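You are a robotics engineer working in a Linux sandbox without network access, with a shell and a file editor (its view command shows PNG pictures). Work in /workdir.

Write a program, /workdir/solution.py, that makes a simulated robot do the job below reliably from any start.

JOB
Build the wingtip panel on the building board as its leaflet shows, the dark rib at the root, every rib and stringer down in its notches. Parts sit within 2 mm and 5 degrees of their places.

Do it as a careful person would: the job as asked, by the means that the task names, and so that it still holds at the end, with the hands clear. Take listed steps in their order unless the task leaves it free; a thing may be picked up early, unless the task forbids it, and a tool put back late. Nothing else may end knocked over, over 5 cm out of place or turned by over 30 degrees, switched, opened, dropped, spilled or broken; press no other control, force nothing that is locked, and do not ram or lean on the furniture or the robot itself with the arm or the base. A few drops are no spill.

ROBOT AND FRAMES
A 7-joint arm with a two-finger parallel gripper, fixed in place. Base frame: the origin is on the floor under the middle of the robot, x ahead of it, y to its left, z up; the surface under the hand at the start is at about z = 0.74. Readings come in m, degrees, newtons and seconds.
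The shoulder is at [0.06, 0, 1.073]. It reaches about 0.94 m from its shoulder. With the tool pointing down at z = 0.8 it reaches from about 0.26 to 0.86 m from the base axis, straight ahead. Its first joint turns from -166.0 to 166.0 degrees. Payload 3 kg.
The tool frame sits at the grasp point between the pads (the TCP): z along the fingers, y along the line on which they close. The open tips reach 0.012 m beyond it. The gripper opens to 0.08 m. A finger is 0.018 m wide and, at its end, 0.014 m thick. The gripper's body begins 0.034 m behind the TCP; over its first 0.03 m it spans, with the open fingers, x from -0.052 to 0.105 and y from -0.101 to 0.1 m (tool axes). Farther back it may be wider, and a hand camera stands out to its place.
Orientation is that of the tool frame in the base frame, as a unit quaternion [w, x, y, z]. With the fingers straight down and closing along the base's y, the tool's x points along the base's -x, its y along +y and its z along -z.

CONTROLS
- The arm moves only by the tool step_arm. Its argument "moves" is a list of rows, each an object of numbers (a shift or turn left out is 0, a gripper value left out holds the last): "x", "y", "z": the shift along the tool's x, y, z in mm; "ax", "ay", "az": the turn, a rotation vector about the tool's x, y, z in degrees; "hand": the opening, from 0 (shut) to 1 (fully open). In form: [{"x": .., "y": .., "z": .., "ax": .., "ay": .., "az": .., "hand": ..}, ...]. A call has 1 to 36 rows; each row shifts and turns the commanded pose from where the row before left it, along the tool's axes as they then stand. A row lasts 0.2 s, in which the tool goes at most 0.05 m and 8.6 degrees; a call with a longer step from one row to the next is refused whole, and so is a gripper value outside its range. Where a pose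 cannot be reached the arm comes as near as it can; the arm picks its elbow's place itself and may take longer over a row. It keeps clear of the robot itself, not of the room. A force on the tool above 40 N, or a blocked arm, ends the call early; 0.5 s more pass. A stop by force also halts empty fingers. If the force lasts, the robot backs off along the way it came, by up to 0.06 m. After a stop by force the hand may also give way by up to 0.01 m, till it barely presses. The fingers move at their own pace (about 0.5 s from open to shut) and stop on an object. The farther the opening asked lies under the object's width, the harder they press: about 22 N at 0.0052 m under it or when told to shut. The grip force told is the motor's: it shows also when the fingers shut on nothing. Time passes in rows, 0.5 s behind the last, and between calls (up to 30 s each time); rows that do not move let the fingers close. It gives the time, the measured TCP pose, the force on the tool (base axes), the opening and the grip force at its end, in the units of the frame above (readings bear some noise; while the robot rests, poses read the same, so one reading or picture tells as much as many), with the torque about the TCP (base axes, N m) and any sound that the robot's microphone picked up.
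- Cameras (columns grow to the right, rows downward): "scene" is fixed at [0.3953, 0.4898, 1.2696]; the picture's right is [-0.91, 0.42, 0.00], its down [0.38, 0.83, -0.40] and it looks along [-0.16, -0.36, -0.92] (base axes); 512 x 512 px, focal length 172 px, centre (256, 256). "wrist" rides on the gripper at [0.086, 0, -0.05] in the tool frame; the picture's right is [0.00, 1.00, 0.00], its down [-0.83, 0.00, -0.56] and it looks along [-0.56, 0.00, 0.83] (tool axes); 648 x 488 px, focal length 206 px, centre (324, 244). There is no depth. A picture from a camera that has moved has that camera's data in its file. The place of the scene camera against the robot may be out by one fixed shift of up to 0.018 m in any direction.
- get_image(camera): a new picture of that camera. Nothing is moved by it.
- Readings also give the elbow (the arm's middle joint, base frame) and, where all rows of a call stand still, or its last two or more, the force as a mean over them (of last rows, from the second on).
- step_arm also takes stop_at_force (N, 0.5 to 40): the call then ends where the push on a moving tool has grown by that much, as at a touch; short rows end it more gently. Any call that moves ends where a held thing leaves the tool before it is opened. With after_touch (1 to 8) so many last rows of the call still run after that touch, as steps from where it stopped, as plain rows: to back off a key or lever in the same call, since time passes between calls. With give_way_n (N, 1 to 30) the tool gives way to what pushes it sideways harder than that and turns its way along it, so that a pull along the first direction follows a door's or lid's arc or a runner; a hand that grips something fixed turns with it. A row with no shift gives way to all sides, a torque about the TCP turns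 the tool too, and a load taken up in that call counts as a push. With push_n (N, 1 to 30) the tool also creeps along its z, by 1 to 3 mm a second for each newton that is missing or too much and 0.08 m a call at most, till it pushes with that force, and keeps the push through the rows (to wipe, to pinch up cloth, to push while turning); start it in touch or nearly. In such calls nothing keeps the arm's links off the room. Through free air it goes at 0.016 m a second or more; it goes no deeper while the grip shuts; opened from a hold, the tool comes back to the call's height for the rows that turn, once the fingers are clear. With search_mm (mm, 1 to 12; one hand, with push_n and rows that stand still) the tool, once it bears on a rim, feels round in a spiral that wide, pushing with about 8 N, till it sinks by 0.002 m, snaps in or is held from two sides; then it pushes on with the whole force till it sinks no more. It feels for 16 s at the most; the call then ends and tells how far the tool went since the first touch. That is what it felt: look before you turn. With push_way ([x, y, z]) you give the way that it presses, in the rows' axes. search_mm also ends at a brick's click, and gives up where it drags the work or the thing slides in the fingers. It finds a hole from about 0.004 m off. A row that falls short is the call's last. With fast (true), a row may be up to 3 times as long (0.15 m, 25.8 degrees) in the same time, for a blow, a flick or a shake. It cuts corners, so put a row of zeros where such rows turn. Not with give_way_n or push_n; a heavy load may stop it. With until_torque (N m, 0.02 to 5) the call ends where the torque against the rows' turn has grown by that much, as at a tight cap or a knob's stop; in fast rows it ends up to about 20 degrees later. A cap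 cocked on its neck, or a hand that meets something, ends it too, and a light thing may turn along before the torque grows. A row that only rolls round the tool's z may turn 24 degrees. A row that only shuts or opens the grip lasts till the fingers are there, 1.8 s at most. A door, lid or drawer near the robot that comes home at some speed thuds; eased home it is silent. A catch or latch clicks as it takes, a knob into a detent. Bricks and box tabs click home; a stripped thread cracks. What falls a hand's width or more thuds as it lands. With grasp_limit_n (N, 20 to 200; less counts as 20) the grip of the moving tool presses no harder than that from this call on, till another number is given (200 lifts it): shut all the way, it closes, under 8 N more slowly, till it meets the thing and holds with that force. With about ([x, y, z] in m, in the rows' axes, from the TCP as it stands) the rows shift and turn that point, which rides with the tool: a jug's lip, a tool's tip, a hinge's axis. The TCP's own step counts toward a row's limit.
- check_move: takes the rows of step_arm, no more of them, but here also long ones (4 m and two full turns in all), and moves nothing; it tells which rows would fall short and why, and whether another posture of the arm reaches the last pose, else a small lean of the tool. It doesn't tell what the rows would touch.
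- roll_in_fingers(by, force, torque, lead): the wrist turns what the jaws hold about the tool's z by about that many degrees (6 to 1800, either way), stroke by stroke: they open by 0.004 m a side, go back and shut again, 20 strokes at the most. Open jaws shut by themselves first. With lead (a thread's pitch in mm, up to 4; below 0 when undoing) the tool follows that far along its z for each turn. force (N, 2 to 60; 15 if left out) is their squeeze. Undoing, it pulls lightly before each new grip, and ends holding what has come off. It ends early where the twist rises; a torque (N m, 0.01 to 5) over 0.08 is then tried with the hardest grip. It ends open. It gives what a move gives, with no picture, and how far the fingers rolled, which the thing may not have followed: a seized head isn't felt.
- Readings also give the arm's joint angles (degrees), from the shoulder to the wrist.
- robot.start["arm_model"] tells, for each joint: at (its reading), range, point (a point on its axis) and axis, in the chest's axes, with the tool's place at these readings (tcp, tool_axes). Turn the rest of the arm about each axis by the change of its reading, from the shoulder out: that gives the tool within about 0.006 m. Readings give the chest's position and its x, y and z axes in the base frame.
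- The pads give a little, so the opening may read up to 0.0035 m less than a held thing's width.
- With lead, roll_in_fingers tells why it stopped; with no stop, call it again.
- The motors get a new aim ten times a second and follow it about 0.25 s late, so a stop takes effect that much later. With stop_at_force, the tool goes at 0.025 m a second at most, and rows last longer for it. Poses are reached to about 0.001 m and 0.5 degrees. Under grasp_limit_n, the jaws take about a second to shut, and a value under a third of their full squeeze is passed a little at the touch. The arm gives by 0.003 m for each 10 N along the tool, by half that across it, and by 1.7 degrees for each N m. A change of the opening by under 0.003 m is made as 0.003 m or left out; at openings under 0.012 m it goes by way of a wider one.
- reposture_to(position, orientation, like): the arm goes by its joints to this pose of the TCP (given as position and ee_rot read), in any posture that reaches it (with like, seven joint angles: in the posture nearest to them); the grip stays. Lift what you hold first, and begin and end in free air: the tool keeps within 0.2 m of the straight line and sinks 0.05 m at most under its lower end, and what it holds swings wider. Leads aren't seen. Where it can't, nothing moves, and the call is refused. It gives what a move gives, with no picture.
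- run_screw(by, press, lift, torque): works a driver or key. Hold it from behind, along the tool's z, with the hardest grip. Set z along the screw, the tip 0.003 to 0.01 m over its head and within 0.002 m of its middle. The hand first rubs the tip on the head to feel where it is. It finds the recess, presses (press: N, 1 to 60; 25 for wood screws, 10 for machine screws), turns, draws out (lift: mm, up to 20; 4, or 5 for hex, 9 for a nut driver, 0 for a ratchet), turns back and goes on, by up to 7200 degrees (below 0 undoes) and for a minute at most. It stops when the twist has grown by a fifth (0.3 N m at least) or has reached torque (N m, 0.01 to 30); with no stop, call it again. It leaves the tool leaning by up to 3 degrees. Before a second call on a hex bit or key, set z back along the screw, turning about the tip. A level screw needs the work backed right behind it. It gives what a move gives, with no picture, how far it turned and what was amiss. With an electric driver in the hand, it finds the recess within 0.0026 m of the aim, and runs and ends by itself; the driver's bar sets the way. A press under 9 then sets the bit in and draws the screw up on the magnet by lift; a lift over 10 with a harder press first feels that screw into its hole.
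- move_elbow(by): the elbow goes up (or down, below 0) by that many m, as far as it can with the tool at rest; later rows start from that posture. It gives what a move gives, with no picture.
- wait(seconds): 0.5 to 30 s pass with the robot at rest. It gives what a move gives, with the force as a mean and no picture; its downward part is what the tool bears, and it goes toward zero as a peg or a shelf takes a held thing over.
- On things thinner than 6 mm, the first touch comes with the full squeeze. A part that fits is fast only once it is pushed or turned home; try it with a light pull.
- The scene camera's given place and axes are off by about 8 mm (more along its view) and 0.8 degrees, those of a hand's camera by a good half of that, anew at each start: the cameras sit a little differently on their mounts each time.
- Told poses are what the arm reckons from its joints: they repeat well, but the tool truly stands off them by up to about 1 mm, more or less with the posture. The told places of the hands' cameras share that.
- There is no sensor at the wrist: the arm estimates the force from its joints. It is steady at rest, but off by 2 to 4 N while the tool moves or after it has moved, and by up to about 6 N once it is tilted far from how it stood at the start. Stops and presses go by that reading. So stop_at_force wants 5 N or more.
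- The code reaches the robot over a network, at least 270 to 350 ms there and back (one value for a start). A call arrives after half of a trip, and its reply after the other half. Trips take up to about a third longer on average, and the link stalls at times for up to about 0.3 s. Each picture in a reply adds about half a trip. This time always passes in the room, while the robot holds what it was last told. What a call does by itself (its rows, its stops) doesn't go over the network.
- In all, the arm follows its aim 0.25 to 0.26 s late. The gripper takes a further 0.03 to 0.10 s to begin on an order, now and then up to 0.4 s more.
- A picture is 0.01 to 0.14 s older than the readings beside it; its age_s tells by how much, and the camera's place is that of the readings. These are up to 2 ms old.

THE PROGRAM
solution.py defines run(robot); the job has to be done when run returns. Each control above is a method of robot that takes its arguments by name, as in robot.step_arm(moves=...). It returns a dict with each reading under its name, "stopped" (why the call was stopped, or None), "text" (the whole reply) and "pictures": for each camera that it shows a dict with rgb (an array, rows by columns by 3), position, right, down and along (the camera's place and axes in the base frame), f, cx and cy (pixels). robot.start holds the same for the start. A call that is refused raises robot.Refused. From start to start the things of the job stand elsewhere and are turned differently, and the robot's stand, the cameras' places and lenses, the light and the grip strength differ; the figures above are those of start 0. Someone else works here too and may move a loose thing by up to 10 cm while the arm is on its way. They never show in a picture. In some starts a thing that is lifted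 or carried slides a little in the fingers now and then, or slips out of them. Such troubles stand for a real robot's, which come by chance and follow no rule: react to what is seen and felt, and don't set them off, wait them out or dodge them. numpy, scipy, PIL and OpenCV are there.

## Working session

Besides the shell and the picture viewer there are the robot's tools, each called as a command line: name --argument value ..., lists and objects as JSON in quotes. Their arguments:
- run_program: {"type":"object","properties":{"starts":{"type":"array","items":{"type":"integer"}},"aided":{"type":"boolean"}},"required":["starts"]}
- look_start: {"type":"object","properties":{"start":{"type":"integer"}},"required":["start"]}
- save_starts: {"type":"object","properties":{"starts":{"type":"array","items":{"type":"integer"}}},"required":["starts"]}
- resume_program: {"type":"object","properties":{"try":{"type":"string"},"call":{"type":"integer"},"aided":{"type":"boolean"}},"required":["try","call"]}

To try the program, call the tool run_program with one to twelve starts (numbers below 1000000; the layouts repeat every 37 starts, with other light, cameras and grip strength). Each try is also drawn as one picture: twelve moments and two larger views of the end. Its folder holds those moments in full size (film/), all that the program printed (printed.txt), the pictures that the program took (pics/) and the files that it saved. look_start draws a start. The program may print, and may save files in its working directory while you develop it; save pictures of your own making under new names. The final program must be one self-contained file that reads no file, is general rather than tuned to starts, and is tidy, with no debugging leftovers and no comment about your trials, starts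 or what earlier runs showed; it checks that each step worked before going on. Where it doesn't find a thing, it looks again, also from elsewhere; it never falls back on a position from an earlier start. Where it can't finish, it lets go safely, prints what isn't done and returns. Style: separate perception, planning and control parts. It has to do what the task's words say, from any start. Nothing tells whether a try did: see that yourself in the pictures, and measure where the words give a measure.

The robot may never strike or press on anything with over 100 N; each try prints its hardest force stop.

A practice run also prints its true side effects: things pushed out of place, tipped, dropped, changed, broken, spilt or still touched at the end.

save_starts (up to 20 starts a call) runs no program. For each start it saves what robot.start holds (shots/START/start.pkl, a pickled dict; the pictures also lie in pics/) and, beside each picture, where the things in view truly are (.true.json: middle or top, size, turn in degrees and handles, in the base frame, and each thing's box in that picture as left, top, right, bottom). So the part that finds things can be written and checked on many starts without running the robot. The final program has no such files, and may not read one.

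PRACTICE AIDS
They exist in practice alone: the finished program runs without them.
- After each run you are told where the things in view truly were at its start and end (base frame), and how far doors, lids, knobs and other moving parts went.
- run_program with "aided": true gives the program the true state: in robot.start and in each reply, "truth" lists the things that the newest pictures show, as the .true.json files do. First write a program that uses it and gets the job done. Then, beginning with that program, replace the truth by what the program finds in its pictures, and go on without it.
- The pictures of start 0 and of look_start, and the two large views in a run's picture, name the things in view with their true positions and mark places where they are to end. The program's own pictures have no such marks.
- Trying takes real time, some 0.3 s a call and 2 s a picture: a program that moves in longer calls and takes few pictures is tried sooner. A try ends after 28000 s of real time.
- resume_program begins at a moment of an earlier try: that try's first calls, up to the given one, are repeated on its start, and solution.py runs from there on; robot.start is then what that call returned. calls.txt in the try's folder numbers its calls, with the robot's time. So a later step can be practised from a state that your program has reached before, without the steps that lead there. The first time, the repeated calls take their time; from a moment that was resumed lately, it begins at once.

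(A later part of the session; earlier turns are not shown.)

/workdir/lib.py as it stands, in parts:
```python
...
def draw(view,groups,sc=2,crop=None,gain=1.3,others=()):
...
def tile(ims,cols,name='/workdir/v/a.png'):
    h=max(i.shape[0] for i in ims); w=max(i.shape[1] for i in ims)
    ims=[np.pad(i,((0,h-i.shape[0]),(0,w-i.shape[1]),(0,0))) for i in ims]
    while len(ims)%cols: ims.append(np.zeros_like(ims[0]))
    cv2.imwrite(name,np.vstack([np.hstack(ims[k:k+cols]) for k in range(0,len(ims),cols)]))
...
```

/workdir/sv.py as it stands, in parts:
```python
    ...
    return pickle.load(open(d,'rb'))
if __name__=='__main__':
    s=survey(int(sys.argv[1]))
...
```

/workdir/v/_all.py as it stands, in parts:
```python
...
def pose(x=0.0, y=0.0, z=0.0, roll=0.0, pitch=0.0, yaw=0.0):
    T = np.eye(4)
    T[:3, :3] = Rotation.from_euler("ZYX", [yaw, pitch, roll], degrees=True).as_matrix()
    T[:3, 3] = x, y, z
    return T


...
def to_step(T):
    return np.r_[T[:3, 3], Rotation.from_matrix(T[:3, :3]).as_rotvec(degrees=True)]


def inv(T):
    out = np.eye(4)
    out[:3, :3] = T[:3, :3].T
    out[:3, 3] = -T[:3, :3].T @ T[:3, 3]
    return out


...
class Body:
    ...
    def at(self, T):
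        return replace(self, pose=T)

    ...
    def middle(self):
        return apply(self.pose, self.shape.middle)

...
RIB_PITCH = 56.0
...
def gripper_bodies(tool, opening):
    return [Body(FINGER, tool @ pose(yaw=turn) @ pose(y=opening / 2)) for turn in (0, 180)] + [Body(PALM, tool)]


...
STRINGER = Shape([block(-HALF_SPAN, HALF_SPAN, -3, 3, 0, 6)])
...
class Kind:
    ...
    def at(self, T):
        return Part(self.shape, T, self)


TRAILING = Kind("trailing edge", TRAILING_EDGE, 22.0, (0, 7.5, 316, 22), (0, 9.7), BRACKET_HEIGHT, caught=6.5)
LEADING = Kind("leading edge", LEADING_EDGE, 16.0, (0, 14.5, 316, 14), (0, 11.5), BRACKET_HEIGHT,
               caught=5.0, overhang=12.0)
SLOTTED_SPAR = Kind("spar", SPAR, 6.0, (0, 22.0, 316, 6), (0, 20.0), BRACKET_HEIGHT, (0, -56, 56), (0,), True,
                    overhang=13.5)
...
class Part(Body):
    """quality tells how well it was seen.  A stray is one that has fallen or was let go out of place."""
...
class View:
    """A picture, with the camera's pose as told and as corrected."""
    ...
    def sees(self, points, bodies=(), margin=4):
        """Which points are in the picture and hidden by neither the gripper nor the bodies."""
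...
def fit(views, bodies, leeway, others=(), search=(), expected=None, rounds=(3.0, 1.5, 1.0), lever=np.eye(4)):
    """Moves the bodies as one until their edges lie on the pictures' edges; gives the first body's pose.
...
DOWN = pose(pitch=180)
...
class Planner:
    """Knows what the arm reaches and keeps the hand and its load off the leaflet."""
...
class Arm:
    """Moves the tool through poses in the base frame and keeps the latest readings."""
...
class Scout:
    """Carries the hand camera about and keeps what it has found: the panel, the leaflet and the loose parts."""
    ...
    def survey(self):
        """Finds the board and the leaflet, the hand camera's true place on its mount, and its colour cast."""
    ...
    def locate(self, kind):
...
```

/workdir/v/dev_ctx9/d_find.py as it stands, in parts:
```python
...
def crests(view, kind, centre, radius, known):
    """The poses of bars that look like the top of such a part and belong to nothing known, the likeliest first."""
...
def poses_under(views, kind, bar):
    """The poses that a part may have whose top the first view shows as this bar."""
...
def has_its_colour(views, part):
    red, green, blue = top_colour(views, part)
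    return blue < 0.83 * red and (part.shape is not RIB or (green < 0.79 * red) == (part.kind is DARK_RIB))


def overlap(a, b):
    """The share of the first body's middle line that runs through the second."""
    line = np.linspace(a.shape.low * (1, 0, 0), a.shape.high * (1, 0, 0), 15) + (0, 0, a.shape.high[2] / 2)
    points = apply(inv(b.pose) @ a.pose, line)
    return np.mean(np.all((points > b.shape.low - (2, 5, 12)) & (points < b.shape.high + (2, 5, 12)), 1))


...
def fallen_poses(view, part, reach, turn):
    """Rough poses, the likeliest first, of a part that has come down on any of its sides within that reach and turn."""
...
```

View /workdir/v/a.png

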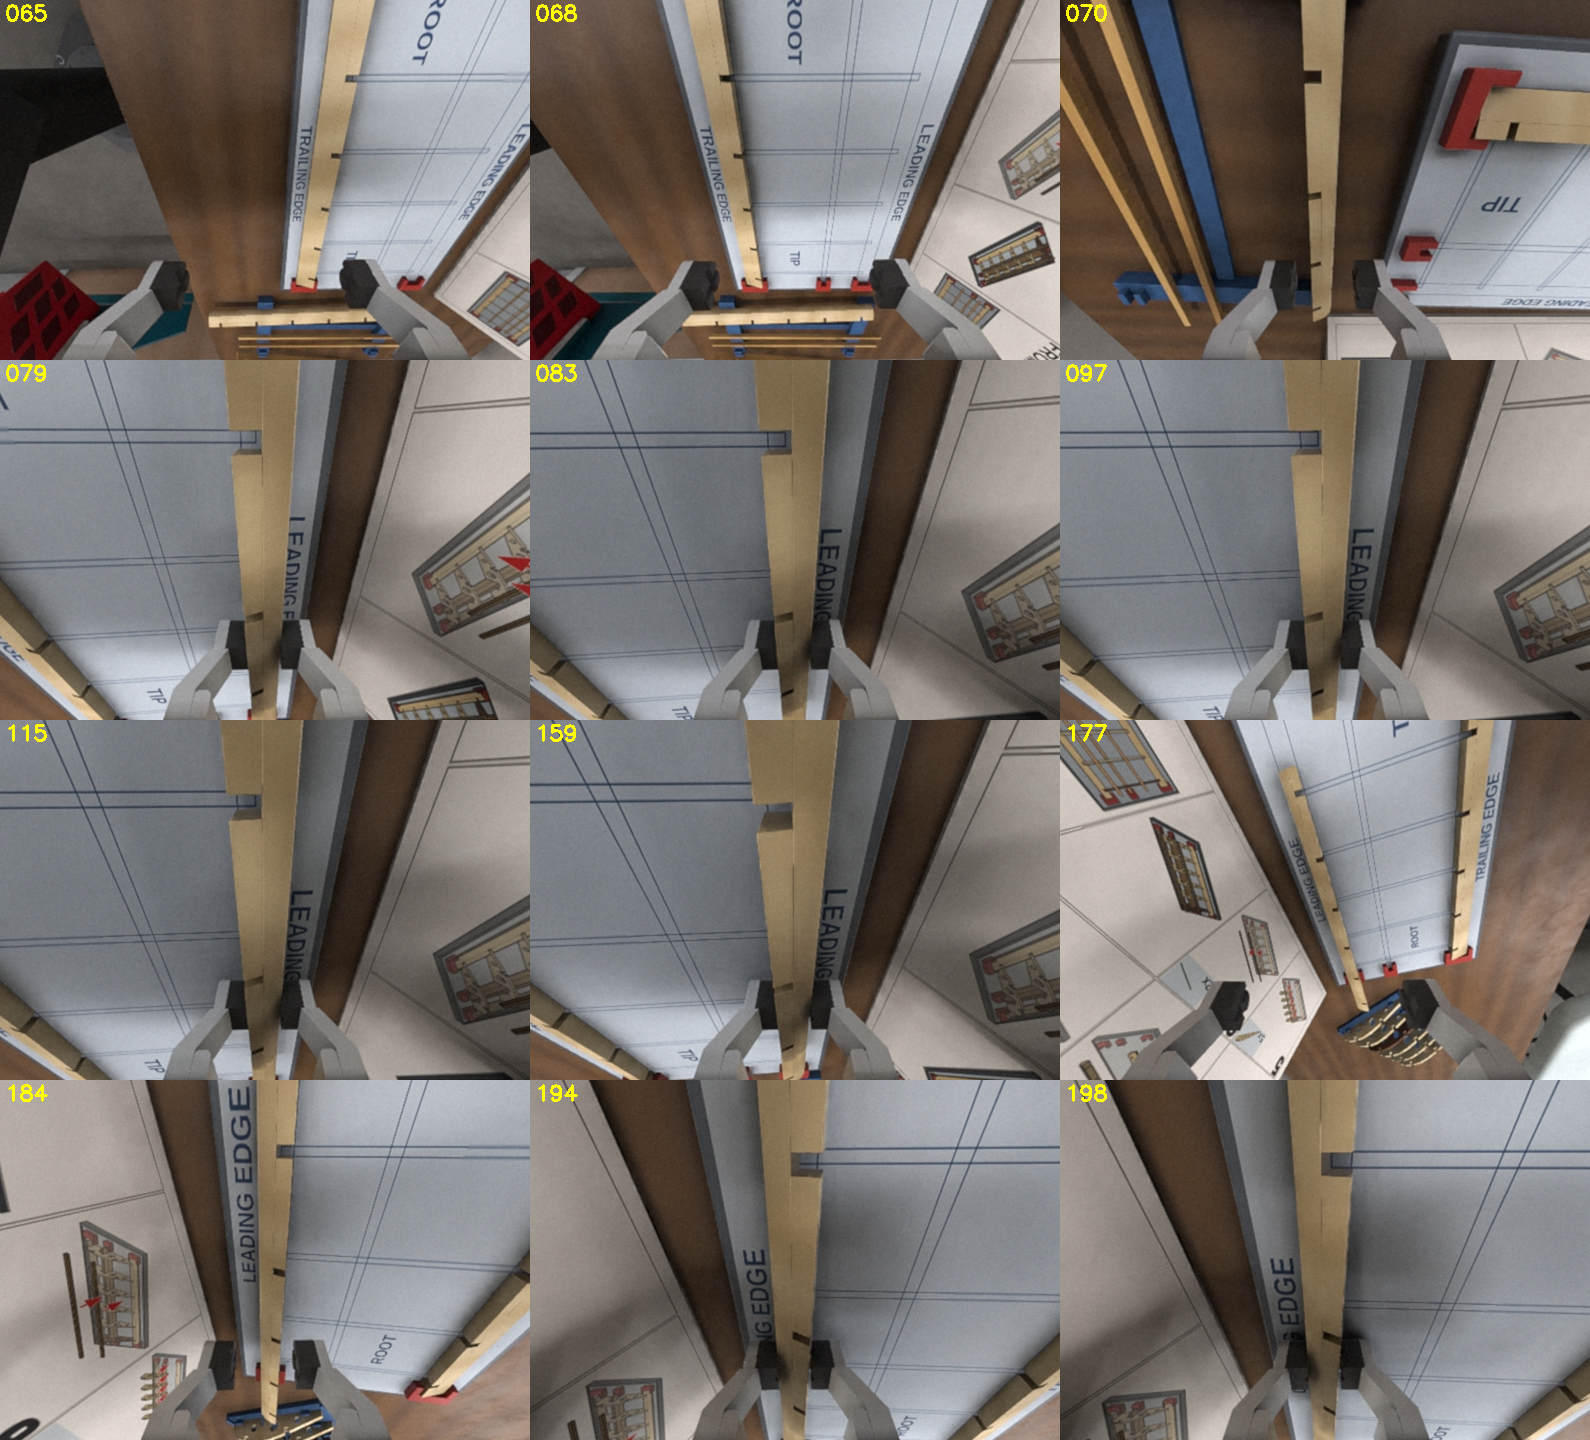

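```bash
cd /workdir && grep -n "^def \|^class " dev/d_find.py dev/c_fit.py && sed -n '/^def crests/,/^def blue_plates/p' dev/d_find.py | head -150
```

```text
dev/d_find.py:6:def redness(rgb):
dev/d_find.py:10:def blueness(rgb):
dev/d_find.py:14:def whiteness(rgb):
dev/d_find.py:18:class Overhead:
dev/d_find.py:60:def board_response(top, red, white):
dev/d_find.py:67:def rack_response(top, blue):
dev/d_find.py:73:def leaflet_response(top, white):
dev/d_find.py:80:def crest_response(length, width):
dev/d_find.py:90:def find_board(view, centre, radius, others=()):
dev/d_find.py:99:def find_leaflet(views, board):
dev/d_find.py:108:def blue_plates(view, centre, radius, count):
dev/d_find.py:114:def find_rack(view, centre, others):
dev/d_find.py:120:def find_ribs(views, rack, others):
dev/d_find.py:137:def crests(view, kind, centre, radius, known):
dev/d_find.py:153:def poses_under(views, kind, bar):
dev/d_find.py:173:def colour_at(views, points):
dev/d_find.py:177:def paper_colour(views, board):
dev/d_find.py:182:def top_colour(views, part):
dev/d_find.py:190:def has_its_colour(views, part):
dev/d_find.py:195:def overlap(a, b):
dev/d_find.py:202:def find_strips(views, wanted, centre, radius, known):
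dev/d_find.py:223:def fallen_poses(view, part, reach, turn):
dev/d_find.py:245:def fit_fallen(views, part, others, depth):
dev/d_find.py:255:def find_fallen(views, part, known, reach, turn, hints=()):
dev/d_find.py:282:def fit_below(view, part, others):
dev/d_find.py:291:def between_pads(local):
dev/d_find.py:298:def fit_held(view, part, others, play):
dev/d_find.py:322:class HandCamera:
dev/d_find.py:341:class Panel:
dev/c_fit.py:11:def woodiness(rgb):
dev/c_fit.py:15:class View:
dev/c_fit.py:80:class Outline:
dev/c_fit.py:178:class Fit:
dev/c_fit.py:189:def slide(outlines, T, axes, spans):
dev/c_fit.py:201:def fit(views, bodies, leeway, others=(), search=(), expected=None, rounds=(3.0, 1.5, 1.0), lever=np.eye(4)):
dev/c_fit.py:241:def calibrate(views, expected):
def crests(view, kind, centre, radius, known):
    """The poses of bars that look like the top of such a part and belong to nothing known, the likeliest first."""
    def is_known(bar):
        line = apply(bar, np.outer(np.linspace(-0.5, 0.5, 15), (length, 0, 0)))
        pixels = view.project(line)[0]
        return np.mean(view.sees(line, leaflets)) < 0.5 or np.median(taken.query(pixels)[0]) < 4

    _, height, length, width = kind.crest
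    leaflets = [body for body in known if body.shape is LEAFLET]
    taken = cKDTree(np.vstack([(-99, -99)] + [view.project(apply(b.pose, b.shape.points))[0]
                                              for b in known if isinstance(b, Part)]))
    top = Overhead(view, (woodiness,), (*centre[:2], TABLE_Z + REST_HEIGHT / 2 + height), radius)
    bars = top.matches(crest_response(length, width), np.arange(0, 180, 316 / length), 30, (1.6 * length, width + 22))
    return [bar for _, bar in bars if not is_known(bar)]


def poses_under(views, kind, bar):
    """The poses that a part may have whose top the first view shows as this bar."""
    x, height, length, width = kind.crest
    eye, ends = views[0].pose[:3, 3], apply(bar, [(-length / 2, 0, 0), (length / 2, 0, 0)])

    def raised(levels):
        a, b = eye + (ends - eye) * ((TABLE_Z + height + np.array(levels) - eye[2]) / (ends[:, 2] - eye[2]))[:, None]
        along, across = unit(b - a), unit(np.cross((0, 0, 1), b - a))
        return frame([along, across, np.cross(along, across)], (a + b) / 2)

    def contrast(T):
        wood = np.array([woodiness(v.colours(v.project(apply(T, band))[0])) for v in views])
        return np.clip(wood[:, 1:4].mean(1) - np.maximum(wood[:, 0], wood[:, 4]), -4, 25).mean() - abs(T[2, 0])

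    band = np.array([[(a * length, b * (width / 2 + 1.5), 0) for a in np.linspace(-0.45, 0.45, 30)]
                     for b in (-1.5, -0.6, 0, 0.6, 1.5)])
    top = max(map(raised, itertools.product(range(0, 25, 2), repeat=2)), key=contrast)
    return [top @ pose(yaw=turn) @ pose(-x, 0, -height) for turn in ((0,) if kind.symmetric else (0, 180))]


def colour_at(views, points):
    return np.median(np.vstack([v.colours(v.project(points)[0]) / v.white for v in views]), 0)


def paper_colour(views, board):
    bays = [(x + RIB_PITCH / 2, y, PAPER) for x in STATIONS[:-1] for y in (-40, -20, 45)]
    return colour_at(views, apply(board, bays))


def top_colour(views, part):
    if part.shape is RIB:
        points = [(x, 0, z) for x, z in ((2, 26), (9, 26.8), (15, 27.6), (22, 28), (28, 28.2), (35, 27.3))]
    else:
        points = [(x + RIB_PITCH / 2, 0, part.kind.crest[1]) for x in STATIONS[:-1]]
    return colour_at(views, apply(part.pose, points))


def has_its_colour(views, part):
    red, green, blue = top_colour(views, part)
    return blue < 0.83 * red and (part.shape is not RIB or (green < 0.79 * red) == (part.kind is DARK_RIB))


def overlap(a, b):
    """The share of the first body's middle line that runs through the second."""
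    line = np.linspace(a.shape.low * (1, 0, 0), a.shape.high * (1, 0, 0), 15) + (0, 0, a.shape.high[2] / 2)
    points = apply(inv(b.pose) @ a.pose, line)
    return np.mean(np.all((points > b.shape.low - (2, 5, 12)) & (points < b.shape.high + (2, 5, 12)), 1))


def find_strips(views, wanted, centre, radius, known):
    """Loose strips around a point, the likeliest first; wanted tells how many there may be of each kind."""
    trials = []
    for kind, count in wanted.items():
        search = [((1, 2), (4, 4)), ((4, 5), (1.5, 2)), ((0, 1), (25, 2))]
        search += [((1, 3), (5, 12))] * (kind is SLOTTED_SPAR)
        leeway = (30, 8, 3, 5 if kind is SLOTTED_SPAR else 0.5, 2, 3)
        for bar in crests(views[0], kind, centre, radius, known)[:count + 4]:
            seen = max((fit(views, [kind.at(T)], leeway, known, search, rounds=(2.0, 1.0))
                        for T in poses_under(views, kind, bar)), key=lambda f: f.quality)
            part = Part(kind.shape, seen.pose, kind, seen.quality * min(1.0, seen.samples / 100))
            if has_its_colour(views, part) and all(v.sees(part.pose[None, :3, 3]) for v in views):
                trials.append(part)
    found = []
    for part in sorted(trials, key=lambda p: 0.2 * (p.shape is STRINGER) - p.quality):
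        room = sum(p.kind is part.kind for p in found) < wanted[part.kind]
        if part.quality > 0.5 and room and all(overlap(part, p) < 0.4 for p in found):
            found.append(part)
    return found


def fallen_poses(view, part, reach, turn):
    """Rough poses, the likeliest first, of a part that has come down on any of its sides within that reach and turn."""
    shape, (x, y, _) = part.shape, part.middle
    half = shape.high[0]
    steps = np.array([(a, b, 0, 0, 0, 0)
                      for a in np.arange(-reach, reach, half / 18) for b in np.arange(-reach, reach, 2.0)])
    found = []
    for roll, height, yaw in itertools.product(range(0, part.kind.period, 30), (6, 32),
                                               np.arange(-turn, turn, 210 / half)):
        T, side = pose(x, y, TABLE_Z + height, yaw=yaw_of(part.pose) + yaw), pose(roll=roll) @ pose(*-shape.middle)
        outline = Outline(view, [part.at(T @ side)], ())
        if len(outline) > 10:
            merits = outline.merits(T, steps) / np.sqrt(outline.weights.sum())
            found.append((merits.max(), roll, T @ from_step(steps[merits.argmax()]) @ side))
    kept = []
    for _, roll, T in sorted(found, key=lambda f: -f[0]):
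        ends = view.project(apply(T, shape.middle + np.outer((-1, 1), (half, 0, 0))))[0]
        if all(roll != other or np.abs(ends - others).max() > 14 for other, others, _ in kept):
            kept.append((roll, ends, T))
    return [T for _, _, T in kept]


def fit_fallen(views, part, others, depth):
    """The fit of a part in any attitude.  It may lie that much nearer to the first view or farther from it."""
    middle, along = part.middle, part.pose[:3, 0]
    across = unit(np.cross(views[0].pose[:3, 3] - middle, along))
    lever = inv(part.pose) @ frame([along, across, np.cross(along, across)], middle)
    tilt = np.degrees(0.9 * depth / part.shape.high[0])
    search = [((2, 4), (depth, tilt)), ((0, 5), (12, 1.5)), ((1, 3), (3, 16)), ((2, 4), (4, 2))]
    return fit(views, [part], (10, 5, 10, 15, 5, 3), others, search, rounds=(2.0, 1.5, 1.0), lever=lever)


def find_fallen(views, part, known, reach, turn, hints=()):
    """The part as it has come down within that reach and turn of its last pose, or at one of the poses hinted at."""
    def tried(ordered, T):
        seen = fit_fallen(ordered, part.at(T), (), 26)
        return scored(fit_fallen(ordered, part.at(seen.pose), known, 4))

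    def scored(seen):
        trial = part.at(seen.pose)
        points = apply(trial.pose, trial.shape.points)
        buried = sum(b.shape.contains(apply(inv(b.pose), points)).mean() for b in known)
        is_possible = points[:, 2].min() > TABLE_Z - 4 and buried < 0.25 and has_its_colour(views, trial)
        return replace(trial, quality=seen.quality * min(1.0, seen.samples / 150) * is_possible)

    blind = [view.without(known) for view in views]
    trials = [tried(ordered, T) for ordered in (blind, blind[::-1])
              for T in fallen_poses(ordered[0], part, reach, turn)[:9]]
    trials += [scored(fit_fallen(blind, part.at(T), known, 6)) for T in (part.pose, *hints)]
    for likely in sorted(trials, key=lambda p: -p.quality)[:3]:
        lean = lean_of(likely.pose)
        trials += [tried(blind, likely.rolled(to - lean).pose) for to in (lean + 180, 0, -lean, np.copysign(90, lean))]
    best = max(trials, key=lambda p: p.quality)
    if part.shape is not RIB:
        trials += [tried(blind, best.pose @ pose(side * RIB_PITCH)) for side in (-1, 1)]
    best = max(trials, key=lambda p: p.quality)
    return best.rolled(-part.kind.period * round(lean_of(best.pose) / part.kind.period))


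def fit_below(view, part, others):
    """The fit of a part from just over it, before it is taken.  One that seemed to lean may stand upright after all."""
    lean, top = lean_of(part.pose), pose(z=part.shape.high[2])
    guesses = [part] + [part.at(part.pose @ top @ pose(roll=-lean) @ inv(top))] * (2 < abs(lean) < UPRIGHT)
    fits = [fit([view], [guess], (3, 2, 0.5, 0.5, 0.2, 1), others, search, lever=inv(guess.pose) @ unrolled(guess.pose))
```

```bash
cd /workdir && cat dev/dbg.py; sed -n '/^class Fit/,/^def search/p' dev/c_fit.py | head -140
```

```text
import pickle,time,os
np.set_printoptions(suppress=True,linewidth=200,precision=2)
_LOG=open('log.txt','w',buffering=1); _N=[0]; _J=open('joints.txt','w',buffering=1); _KEPT=open('views.pkl','wb'); _DROP=[None]; _TRUTH={}; _B=[None]
def log(*a):
    print(f'[{_N[0]}]',*[f'{x:.2f}' if isinstance(x,(float,np.floating)) else x for x in a],file=_LOG)
def keep(view,arm):
    pickle.dump((_N[0]-1,view.tool,view.pose,view.told,arm.opening,arm.reply['clock']),_KEPT); _KEPT.flush()
def dump(b,**extra):
    s=b.scout
    pickle.dump(dict(start=b.hand.robot.start,correction=b.camera.correction,leaflet=b.planner.leaflet,board=s.panel.pose,filled=[x.filled for x in s.panel.seats],
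        loose=[(p.kind.name,p.pose,p.quality) for p in s.loose],leads=s.leads,command=b.hand.command,truth=_TRUTH.get('t'),rack=[r.pose for r in s.rack],**extra),open(f'state_{_N[0]}.pkl','wb'))
class _Counting:
    def __init__(s,r): s._r=r; s.start=r.start; s.Refused=r.Refused
    def __getattr__(s,n):
        f=getattr(s._r,n)
        def g(**k):
            _N[0]+=1
            if n=='step_arm' and _DROP[0] is not None and len(k['moves'])>=_DROP[0][2] and 'stop_at_force' not in k:
                share,width,_=_DROP[0]; _DROP[0]=None
                rows=k['moves']; i=min(int(share*len(rows)),len(rows)-1)
                rows=[dict(r) for r in rows[:i+2]]; rows[i]['hand']=(width+10)/80
                f(moves=rows); _N[0]+=1
                r=dict(f(moves=[dict(hand=0)])); r['stopped']='injected drop'
            else: r=f(**k)
            if n!='get_image': print(_N[0],n,*r['joint angles'],'|',*r['position'],[l for l in r['text'].split('\n') if 'reach' in l or 'short' in l or 'near' in l],file=_J)
            if _N[0]==2: log('keys',list(r))
            if 'truth' in r: _TRUTH['t']=r['truth']
            if r.get('stopped'): log('   stop:',r['stopped'])
            for l in r['text'].split('\n'):
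                if 'sound' in l.lower() or 'heard' in l.lower(): log('   ',l)
            return r
        return g
_run=run
def run(robot):
    t=time.time()
    try: _run(_Counting(robot))
    except Exception:
        import traceback; log(traceback.format_exc()); print('CRASH',traceback.format_exc()[-300:])
    log('END',time.time()-t)
class Fit:
    pose: np.ndarray
    support: float = 0.0
    lengthwise: float = 0.0
    samples: float = 0.0

    @property
    def quality(self):
        return (self.support + self.lengthwise) / 2


def slide(outlines, T, axes, spans):
    """The step along the given axes, within their spans, that lays the samples best on edges."""
    speeds = np.percentile(np.abs(np.vstack([o.rates(T)[:, axes] for o in outlines])), 99, axis=0)
    counts = np.clip(spans * speeds / (0.45 * len(axes)), 1, 40).astype(int)
    grids = [np.linspace(-span, span, 2 * count + 1) for span, count in zip(spans, counts)]
    steps = np.zeros((np.prod([len(g) for g in grids]), 6))
    steps[:, axes] = list(itertools.product(*grids))
    score = np.concatenate([sum(o.merits(T, batch) for o in outlines)
                            for batch in np.array_split(steps, len(steps) // 600 + 1)])
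    return steps[np.argmax(score - 0.01 * np.ptp(score) * np.sum((steps[:, axes] / spans) ** 2, 1))]


def fit(views, bodies, leeway, others=(), search=(), expected=None, rounds=(3.0, 1.5, 1.0), lever=np.eye(4)):
    """Moves the bodies as one until their edges lie on the pictures' edges; gives the first body's pose.

    leeway: how far that pose may be off the expected one, for each axis of a step.
    search: pairs of axes and spans to be tried exhaustively first, one after another.
    lever: the frame in which the steps are taken, posed in the first body's.
    """
    T = start = bodies[0].pose @ lever
    expected = start if expected is None else expected @ lever
    stiffness = np.diag(1.0 / np.square(leeway))

    def outlines_at(T):
        placed = [b.moved(T @ inv(start)) for b in bodies]
        return [o for o in (Outline(v, placed, others) for v in views) if len(o) > 3]

    for axes, spans in search:
        outlines = outlines_at(T)
        if outlines:
            T = T @ from_step(slide(outlines, T, list(axes), np.array(spans, float)))
    support = lengthwise = samples = 0.0
    for spread in rounds:
        outlines = outlines_at(T)
        if not outlines:
            return Fit(T @ inv(lever))
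        rates = np.vstack([o.rates(T) for o in outlines])
        weights = np.concatenate([o.weights for o in outlines])
        offsets, trust = np.hstack([o.nearest(spread) for o in outlines])
        astray, step = to_step(inv(expected) @ T), np.zeros(6)
        for scale in spread * np.array([1.0, 0.6, 0.4, 0.4]):
            w = weights * trust / (1 + ((offsets - rates @ step) / scale) ** 2) ** 2 / PIXEL_NOISE ** 2
            information = rates.T @ (rates * w[:, None])
            step = np.linalg.solve(information + stiffness, rates.T @ (w * offsets) - stiffness @ astray)
        T = T @ from_step(step)
        met = weights * (trust > 0.25) * np.exp(-0.5 * ((offsets - rates @ step) / 0.7) ** 2)
        crosswise = np.abs(rates[:, 0]) > 0.3 * np.linalg.norm(rates[:, :3], axis=1)
        samples = weights.sum()
        support, lengthwise = met.sum() / samples, met[crosswise].sum() / (weights[crosswise].sum() + 1.0)
    return Fit(T @ inv(lever), support, lengthwise, samples)


def calibrate(views, expected):
    """The hand camera's true place on its mount, the board's pose, and the misfit, from views of the board."""
    def misfit(x):
        correction, board = from_step(x[:6]), expected @ from_step(x[6:])
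        apart = [to_step(inv(board) @ told @ correction @ T) / (0.3, 0.3, 0.4, 0.15, 0.15, 0.06) for told, T in sights]
        return np.concatenate(apart + [x / (5, 5, 5, 0.7, 0.7, 0.7, 50, 50, 0.5, 0.05, 0.05, 20)])

    x = np.zeros(12)
    for heights, reach in (((-9, -3, 3, 9), 25), ((0,), 6)):
        board, search = expected @ from_step(x[6:]), [((0, 1), (reach, reach)), ((1, 5), (4, 2))]
        fits = [max((fit([view], [Body(BOARD, shifted(board, z=z))], (20, 20, 10, 1, 1, 2), (), search)
                     for z in heights), key=lambda f: f.support) for view in views]
        best = max(f.support for f in fits)
        sights = [(v.told, inv(v.pose) @ f.pose) for v, f in zip(views, fits) if f.support > 0.85 * best]
        x = least_squares(misfit, x, loss="soft_l1", f_scale=2.0).x
        for view in views:
            view.pose = view.told @ from_step(x[:6])
    error = np.sqrt(np.mean(misfit(x) ** 2)) if len(sights) > 2 and best > 0.7 else np.inf
    return from_step(x[:6]), expected @ from_step(x[6:]), error
```

```bash
cd /workdir && cat lib.py; sed -n '/^class View/,/def project/p' dev/c_fit.py; sed -n '/^def fit_below/,/^class Panel/p' dev/d_find.py; cat runs/051_start113/pics/019_wrist.json | head -c 600
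```

```text
import glob,pickle,json,time,sys
src=''.join(open(f).read() for f in sorted(glob.glob('/workdir/dev/[a-y]_*.py')))
open('/workdir/v/_all.py','w').write(src)
exec(compile(src,'/workdir/v/_all.py','exec'))
np.set_printoptions(suppress=True,linewidth=200,precision=2)
def loadpic(d,n):
    return list(pickle.load(open(f'{d}/{n}.pkl','rb'))['pictures'].values())[0]
def draw(view,groups,sc=2,crop=None,gain=1.3,others=()):
    im=cv2.resize(np.clip(view.rgb[...,::-1]*gain,0,255).astype(np.uint8),None,fx=sc,fy=sc,interpolation=cv2.INTER_CUBIC)
    allb=list(groups)+list(others)
    for b in groups:
        o=Outline(view,[b],[x for x in allb if x is not b])
        if len(o)==0: continue
        off,tr=o.nearest(1.0)
        for p,w,f,t in zip(o.pixels,o.weights,off,tr):
            c=(255,128,0) if w<0.2 else (0,255,0) if t>0.25 and abs(f)<0.7 else (0,0,255)
            cv2.circle(im,tuple(int(x) for x in np.rint(((p+0.5)*sc-0.5)*16)),12,c,-1,cv2.LINE_AA,4)
    if crop: im=im[int(crop[1]*sc):int(crop[3]*sc),int(crop[0]*sc):int(crop[2]*sc)]
    return im
def tile(ims,cols,name='/workdir/v/a.png'):
    h=max(i.shape[0] for i in ims); w=max(i.shape[1] for i in ims)
    ims=[np.pad(i,((0,h-i.shape[0]),(0,w-i.shape[1]),(0,0))) for i in ims]
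    while len(ims)%cols: ims.append(np.zeros_like(ims[0]))
    cv2.imwrite(name,np.vstack([np.hstack(ims[k:k+cols]) for k in range(0,len(ims),cols)]))
def log(*a): print(*a)
def runviews(run):
    out={}; f=open(f'/workdir/runs/{run}/views.pkl','rb')
    while True:
        try: n,tool,P,told,op,clock=pickle.load(f)
        except EOFError: return out
        out[n]=(tool,P,told,op,clock)
def RV(run,n):
    tool,P,told,op,clock=runviews(run)[n]
    fs=sorted(glob.glob(f'/workdir/runs/{run}/pics/*_wrist.png'),key=lambda f:int(f.split('/')[-1].split('_')[0])); ns=sorted(runviews(run)); name=fs[1:][ns.index(n)]
    j=json.load(open(name[:-3]+'json')); 
    v=View(dict(rgb=cv2.imread(name)[...,::-1],f=j.get('f'),cx=j.get('cx'),cy=j.get('cy'),right=j['right'],down=j['down'],along=j['along'],position=j['position']))
    v.tool,v.pose,v.told,v.gripper=tool,P,told,gripper_bodies(tool,op); v.name=name; return v
KINDS={k.name:k for k in (TRAILING,LEADING,SLOTTED_SPAR,PLAIN_RIB,DARK_RIB,SQUARE_STRINGER)}
def drops(prefix):
    out=[]
    for f in sorted(glob.glob(f'/workdir/runs/{prefix}_*/state_*.pkl'),key=lambda f:(f.split('/')[-2],int(f.split('state_')[1][:-4]))):
        s=pickle.load(open(f,'rb'))
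        if 'views' in s: s['run']=f.split('/')[-2]; out.append(s)
    return out
def scene_of(s):
    P=Panel(s['board'])
    for seat,f in zip(P.seats,s['filled']): seat.filled=f
    loose=[Part(KINDS[n].shape,T,KINDS[n],q) for n,T,q in s['loose']]
    return P,loose
def truths(s):
    t=s['truth']; return t if isinstance(t,list) else t['things']
class View:
    """A picture, with the camera's pose as told and as corrected."""

    def __init__(self, picture):
        self.rgb = cv2.GaussianBlur(picture["rgb"].astype(np.float32), (0, 0), 0.6)
        self.size = np.array(self.rgb.shape[1::-1])
        self.focal = picture["f"]
        self.centre = np.array([picture["cx"], picture["cy"]]) - 0.5
        self.told = frame([picture[k] for k in ("right", "down", "along")], 1000 * np.asarray(picture["position"]))
        self.pose, self.tool, self.gripper, self.white = self.told, None, [], np.ones(3)

    def project(self, points):
def fit_below(view, part, others):
    """The fit of a part from just over it, before it is taken.  One that seemed to lean may stand upright after all."""
    lean, top = lean_of(part.pose), pose(z=part.shape.high[2])
    guesses = [part] + [part.at(part.pose @ top @ pose(roll=-lean) @ inv(top))] * (2 < abs(lean) < UPRIGHT)
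    fits = [fit([view], [guess], (3, 2, 0.5, 0.5, 0.2, 1), others, search, lever=inv(guess.pose) @ unrolled(guess.pose))
            for guess in guesses for search in ([((1, 5), (3, 1))], [((1, 5), (5, 2)), ((0, 1), (6, 1))])]
    return max(fits, key=lambda f: f.quality)


def between_pads(local):
    """The pose in the tool's frame that a part takes when the pads shut on its sides."""
    across = np.array([0.0, np.sign(local[1, 1]), 0.0])
    along = unit(local[:3, 0] * (1, 0, 1))
    return frame([along, across, np.cross(along, across)], local[:3, 3] * (1, 0, 1))


def fit_held(view, part, others, play):
    """The fit of a part between the fingers.  Seen end on, it tells little of how it sits along the pads, so its x, z
    and pitch keep within the play, unless a wide search shows clearly that it has slid or tipped about the pads."""
    def fitted(T, x, z, pitch, search=()):
        expected = view.tool @ between_pads(inv(view.tool) @ T)
        return fit([view], [part.at(T)], (x, 0.6, z, 0.5, pitch, 0.7), others, search, expected, (1.5, 1.0), pads)

    def is_clear(seen):
        return seen.support > 0.85 and seen.lengthwise > 0.7

    pads = pose(*apply(inv(part.pose) @ view.tool, (0, 0, 4)))
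    kept = fitted(part.pose, *play)
    if is_clear(kept):
        return kept
    trials = [fitted(fitted(part.pose, 0.3, 3, 3, search).pose, 0.3, 3, 3) for search in ([((2, 4), (8, 7))], ())]
    if part.shape is not RIB:
        drawn = [fitted(fitted(seen.pose, 2, *play[1:], [((0,), (4,))]).pose, 2, *play[1:])
                 for seen in (kept, trials[0])]
        trials += filter(is_clear, drawn)
    slid = max(trials, key=lambda f: f.quality - 0.02 * abs(to_step(inv(kept.pose) @ f.pose)[2]) ** 0.5)
    log('  slid?', kept.support, kept.lengthwise, slid.support, slid.lengthwise, to_step(inv(part.pose) @ slid.pose)[::2])  #DBG
    return slid if slid.quality > kept.quality + 0.12 else kept


class HandCamera:
    """Takes views whose place follows from the tool's.  white: the colour in which it shows white paper."""

    def __init__(self, arm):
        self.arm = arm
        self.mount = inv(arm.tool) @ View(arm.reply["pictures"]["wrist"]).told
        self.correction, self.white = np.eye(4), np.ones(3)

    def look(self):
        view = View(self.arm.picture("wrist"))
        view.tool = view.told @ inv(self.mount)
        view.tool[:3, 3] = self.arm.tool[:3, 3]
        view.told = view.tool @ self.mount
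        view.pose, view.white = view.told @ self.correction, self.white
        view.gripper = gripper_bodies(view.tool, self.arm.opening)
        keep(view, self.arm)  #DBG
        return view


class Panel:
{"position": [0.2221, 0.1717, 1.1219], "right": [-0.729, 0.6845, 0.0011], "down": [0.4735, 0.5033, 0.7228], "along": [0.4942, 0.5274, -0.691], "f": 206.0, "cx": 324.0, "cy": 244.0, "age_s": 0.085}
```

```bash
cd /workdir && ls shots | head -3; nproc; cat > t35.py <<'EOF'
from lib import *
import lib, multiprocessing as mp
lib.log=lambda *a: None
def pic(name):
    j=json.load(open(name[:-3]+'json')); j['rgb']=cv2.imread(name)[...,::-1]; return j
class Cam:
    correction=np.eye(4); white=np.ones(3)
class Fake:
    held=None
    def __init__(s,d):
        s.d=d; s.fs=sorted(glob.glob(d+'/pics/*_wrist.png'),key=lambda f:int(f.split('/')[-1].split('_')[0]))
        st=pickle.load(open('shots/0/start.pkl','rb'))
        class R: start=st
        a=Arm(R); s.mount=inv(a.tool)@View(st['pictures']['wrist']).told
        s.planner=Planner(st,a.tool,s.mount); s.camera=Cam(); s.i=0
        s.tool=s.command=View(pic(s.fs[0])).told@inv(s.mount)
    def load(s): return []
    def picture(s,c): return pic(s.d+'/pics/001_scene.png')
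    def next(s):
        s.i+=1; v=View(pic(s.fs[s.i])); v.tool=v.told@inv(s.mount); v.pose=v.told@s.camera.correction; v.white=s.camera.white
        v.gripper=gripper_bodies(v.tool,80); return v
def one(d):
    h=Fake(d); sc=Scout(h); sc.look_from=lambda T:h.next()
    calls=[]; orig=lib.find_strips
    def spy(*a):
        f=orig(*a); calls.append((a,f)); return f
    lib.find_strips=spy
    try:
        sc.survey(); sc.locate(TRAILING)
    except Exception as e: return d,repr(e)
    finally: lib.find_strips=orig
    (views,wanted,centre,radius,known),found=calls[-1]; out=[]
    for p in found:
        if p.shape is STRINGER: continue
        search=[((1,2),(4,4)),((4,5),(1.5,2)),((0,1),(25,2))]+[((1,3),(5,12))]*(p.kind is SLOTTED_SPAR)
        leeway=(30,8,3,5 if p.kind is SLOTTED_SPAR else .5,2,3)
        alt=[fit(views,[p.at(p.pose@pose(k*56))],leeway,known,search,rounds=(2.,1.)) for k in (-1,0,1)]
        out.append(f"{p.kind.name[:4]} {p.middle.round(0)} q {p.quality:.2f} | "+' '.join(f'{a.quality:.2f}' for a in alt)+(' <<<' if max(alt[0].quality,alt[2].quality)>p.quality-0.03 else ''))
    return d,len(calls),out
if __name__=='__main__':
    ds=[d for p in sys.argv[1:] for d in sorted(glob.glob(f'runs/{p}*'))]
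    with mp.Pool(4) as P:
        for r in P.imap(one,ds):
            print(r[0][5:],*r[1:2],'; '.join(r[2]) if len(r)>2 else '')
EOF
OMP_NUM_THREADS=1 timeout 550 python3 t35.py 051
```

```text
0
1
10
2
051_start109 1 lead [508. 318. 765.] q 0.85 | 0.67 0.85 0.71; spar [642. 242. 765.] q 0.85 | 0.61 0.85 0.69; trai [547. 296. 761.] q 0.85 | 0.62 0.84 0.60
051_start110 1 lead [621. 340. 765.] q 0.87 | 0.60 0.87 0.65; spar [742. 247. 766.] q 0.83 | 0.61 0.84 0.67; trai [657. 313. 761.] q 0.81 | 0.66 0.82 0.60
051_start111 1 trai [601. 248. 761.] q 0.88 | 0.64 0.88 0.66; lead [717. 160. 751.] q 0.86 | 0.61 0.87 0.66; spar [747. 125. 752.] q 0.78 | 0.55 0.79 0.61
051_start112 1 lead [536. 182. 765.] q 0.91 | 0.80 0.90 0.73; trai [574. 157. 760.] q 0.90 | 0.65 0.90 0.66; spar [743. 111. 752.] q 0.80 | 0.63 0.78 0.66
051_start113 1 trai [651. 217. 761.] q 0.86 | 0.53 0.86 0.62; lead [586. 227. 765.] q 0.86 | 0.66 0.86 0.72
051_start114 1 trai [655. 255. 760.] q 0.89 | 0.68 0.90 0.68; spar [754. 213. 765.] q 0.88 | 0.66 0.88 0.69; lead [613. 272. 765.] q 0.87 | 0.68 0.87 0.68
051_start115 1 trai [652. 210. 760.] q 0.87 | 0.65 0.88 0.64; lead [615. 235. 764.] q 0.87 | 0.76 0.86 0.68; spar [777. 106. 751.] q 0.77 | 0.54 0.78 0.60
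051_start116 1 trai [577. 260. 760.] q 0.88 | 0.69 0.87 0.61; lead [547. 293. 764.] q 0.86 | 0.64 0.87 0.69; spar [651. 180. 765.] q 0.82 | 0.72 0.82 0.66
051_start117 4 trai [576. 254. 760.] q 0.92 | 0.67 0.93 0.63; lead [549. 290. 764.] q 0.89 | 0.65 0.89 0.71; spar [641. 166. 764.] q 0.70 | 0.84 0.91 0.73 <<<
051_start118 4 spar [791. 306. 766.] q 0.91 | 0.69 0.91 0.75; lead [678. 409. 764.] q 0.88 | 0.62 0.89 0.69; trai [712. 378. 761.] q 0.86 | 0.61 0.86 0.61
051_start119 2 spar [641. 227. 752.] q 0.74 | 0.71 0.88 0.76 <<<; trai [454. 243. 760.] q 0.69 | 0.63 0.64 0.86 <<<
051_start120 1 lead [ 557. -113.  764.] q 0.91 | 0.67 0.91 0.69; trai [ 557. -158.  761.] q 0.89 | 0.65 0.88 0.61
```

```bash
cd /workdir && cat > t36.py <<'EOF'
from t35 import *
d='runs/051_start113'
h=Fake(d); sc=Scout(h); sc.look_from=lambda T:h.next()
sc.survey(); print('after survey',h.fs[h.i]); sc.locate(TRAILING); print('after scan',h.fs[h.i])
le=[p for p in sc.loose if p.kind is LEADING][0]
ims=[]
for i,f in enumerate(h.fs):
    n=int(f.split('/')[-1][:3])
    if n in (31,34,40,68,70,76):
        h.i=i-1; v=h.next(); im=draw(v,[le],sc=1,gain=1.1); cv2.putText(im,str(n),(5,20),0,0.7,(0,255,255),2); ims.append(im)
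        print(n, to_step(inv(le.pose)@v.tool@DOWN))
tile(ims,3)
EOF
python3 t36.py
```

```text
after survey runs/051_start113/pics/014_wrist.png
after scan runs/051_start113/pics/026_wrist.png
31 [  22.95 -225.45  169.67   -0.45    0.56   31.57]
34 [ 38.41 -53.71  54.76  -0.57   0.18  -4.33]
40 [ 38.69 -54.3   34.39  -0.57   0.16  -4.31]
68 [ 45.5  236.76 116.71  -0.68  -0.47 -92.55]
70 [56.24 -0.3  54.13 -0.52  1.16  0.63]
76 [56.93 -1.1  34.05 -0.53  1.15  0.12]
```

View /workdir/v/a.png

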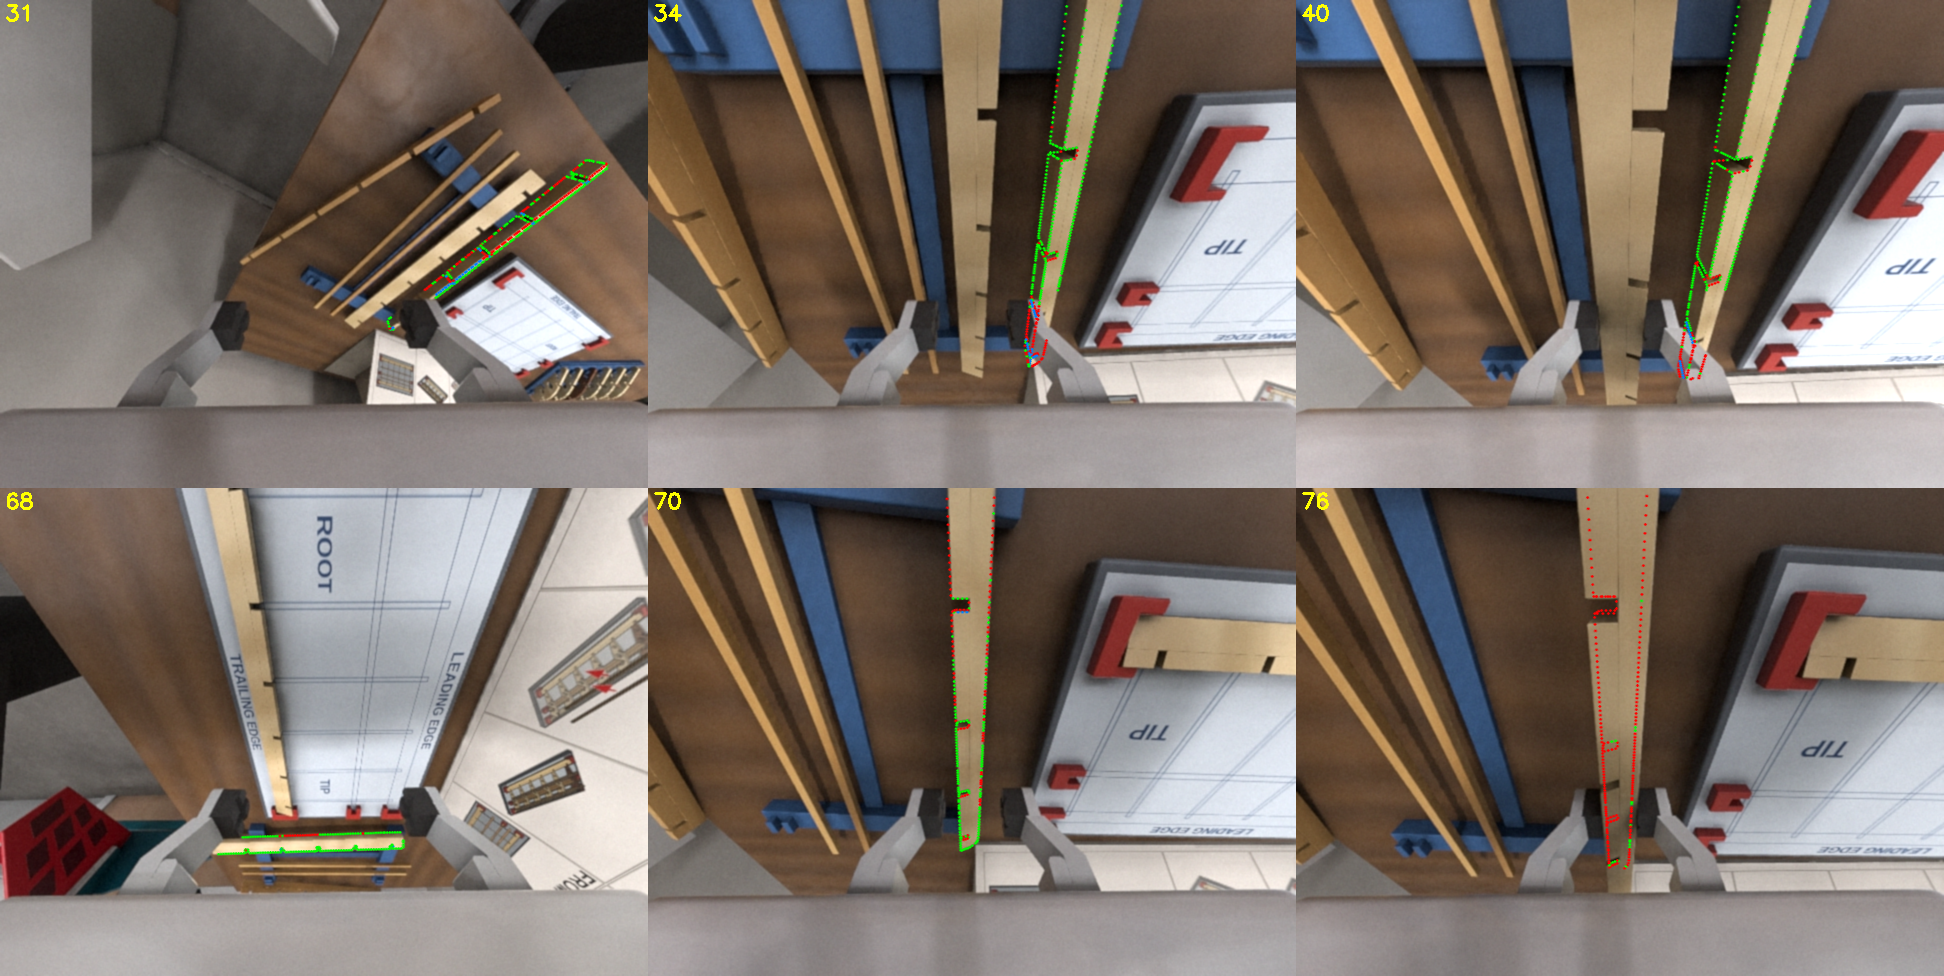

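```bash
cd /workdir && python3 - <<'EOF'
p='dev/d_find.py'; s=open(p).read()
a=s.index('def find_strips('); b=s.index('def fallen_poses(')
open('v/old_find_strips.py','w').write(s[a:b].replace('def find_strips','def old_find_strips'))
new='''def fit_strip(views, kind, poses, known):
    """The strip at the best fit from any of these poses."""
    search = [((1, 2), (4, 4)), ((4, 5), (1.5, 2)), ((0, 1), (25, 2))] + [((1, 3), (5, 12))] * (kind is SLOTTED_SPAR)
    leeway = (30, 8, 3, 5 if kind is SLOTTED_SPAR else 0.5, 2, 3)
    seen = max((fit(views, [kind.at(T)], leeway, known, search, rounds=(2.0, 1.0)) for T in poses),
               key=lambda f: f.quality)
    return Part(kind.shape, seen.pose, kind, seen.quality * min(1.0, seen.samples / 100))


def find_strips(views, wanted, centre, radius, known):
    """Loose strips around a point, the likeliest first; wanted tells how many there may be of each kind.  A strip
    also fits fairly well one notch farther along, so those places are compared."""
    trials = [fit_strip(views, kind, poses_under(views, kind, bar), known) for kind, count in wanted.items()
              for bar in crests(views[0], kind, centre, radius, known)[:count + 4]]
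    trials = [p for p in trials if has_its_colour(views, p) and all(v.sees(p.pose[None, :3, 3]) for v in views)]
    found = []
    for part in sorted(trials, key=lambda p: 0.2 * (p.shape is STRINGER) - p.quality):
        room = sum(p.kind is part.kind for p in found) < wanted[part.kind]
        if part.quality > 0.5 and room and all(overlap(part, p) < 0.4 for p in found):
            other = fit_strip(views, part.kind, [part.pose @ pose(k * RIB_PITCH) for k in (-1, 0, 1)], known)
            found.append(other if other.quality > max(part.quality + 0.04, 0.72) else part)
    return found


'''
open(p,'w').write(s[:a]+new+s[b:])
EOF
ls shots | wc -l; ls shots/0 shots/0/pics; head -c 500 shots/0/pics/*scene.true.json; echo; ls -d runs/*/views.pkl | cut -d/ -f2 | cut -d_ -f1 | uniq -c | tr '\n' ' '; head -20 runs/050_start3/log.txt | cut -c1-150
```

```text
37
shots/0:
pics
start.pkl

shots/0/pics:
000_scene.json
000_scene.png
000_scene.true.json
000_wrist.json
000_wrist.png
000_wrist.true.json
{"time_s": 0.0, "things": [{"name": "building board", "centre": [0.396, 0.425, 0.752], "size": [0.36, 0.21, 0.025], "yaw": -51.0, "tilt": 0, "foot_top_z": [0.74, 0.765], "box": [172, 258, 318, 390]}, {"name": "leading edge strip", "centre": [0.718, 0.159, 0.749], "size": [0.316, 0.016, 0.019], "yaw": 43.0, "tilt": 0, "foot_top_z": [0.74, 0.759], "box": [74, 235, 151, 329]}, {"name": "trailing edge strip", "centre": [0.601, 0.248, 0.759], "size": [0.316, 0.022, 0.011], "yaw": 45.0, "tilt": 0, "fo
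      1 014       1 016       1 017       2 018       1 020       3 021       8 022      12 023       6 024       1 025       4 026      12 027      12 029       4 030      12 031       2 033       6 036       6 037       6 038      12 039      12 040       6 041       4 042       8 043       8 044       3 045       1 049      10 050 [0] PLAN {5: ('lift', 0.2012745258580183), 10: ('carry', 0.16722234335116132), 'last': 10}
[2] keys ['stopped', 'text', 'clock', 'position', 'ee_rot', 'contact_force', 'ft_torque', 'grip_width', 'gripper_force', 'joint angles', 'elbow', "joi
[3] board? 0.62
[11] calibration [-3.68 -1.82 -2.42  0.73  0.14  0.31] 0.31 [433.56 484.54 755.99] -43.92
[11] leaflet 0.90 [-68.25 183.71 -14.99  -0.16  -0.07  -1.94]
[11] ===== trailing edge at x 0, y -75 mm
[18] scan [627.57 273.87 754.  ]
[18]   found spar [753.77 213.21 754.63] 67.53 [-0.34 -0.03] 0.91
[18]   found trailing edge [653.97 254.49 755.14] 67.52 [-0.66 -0.05] 0.90
[18]   found leading edge [612.4  271.82 755.36] 67.53 [ 0.25 -0.08] 0.88
[18]   found stringer [690.93 239.58 755.04] 67.51 [-0.08  0.01] 0.83
[18]   found stringer [721.45 226.98 754.95] 67.46 [-0.12  0.11] 0.81
[18] grip 1.14 [ 0.   0.   9.7  0.  -0.   0. ] [0. 0. 0. 0. 0. 0.] 35.25 1.21 1.21
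[21]   near [-0.11 -0.04 -0.21 -0.06  0.01  0.01] 0.96 0.92 243.40
[23]   down [ 0.01  0.39 -0.38  0.06 -0.06  0.21] [0.7 0.5 1.7]
[24]   shut 20.80 22.00 [0.7 0.6 1.6]
[26]   HOLD [-0.13  0.01  0.09 -0.09 -0.05  0.2 ] 0.97 0.90 20.80
[28]   hold [ 0.06 -0.02 -0.17  0.21 -0.13 -0.02] 0.94 0.82 20.80
[28]   follow 0.94 974.75 [-0.18  0.19  0.17  0.11 -0.02 -0.1 ]
[28]   filled
```

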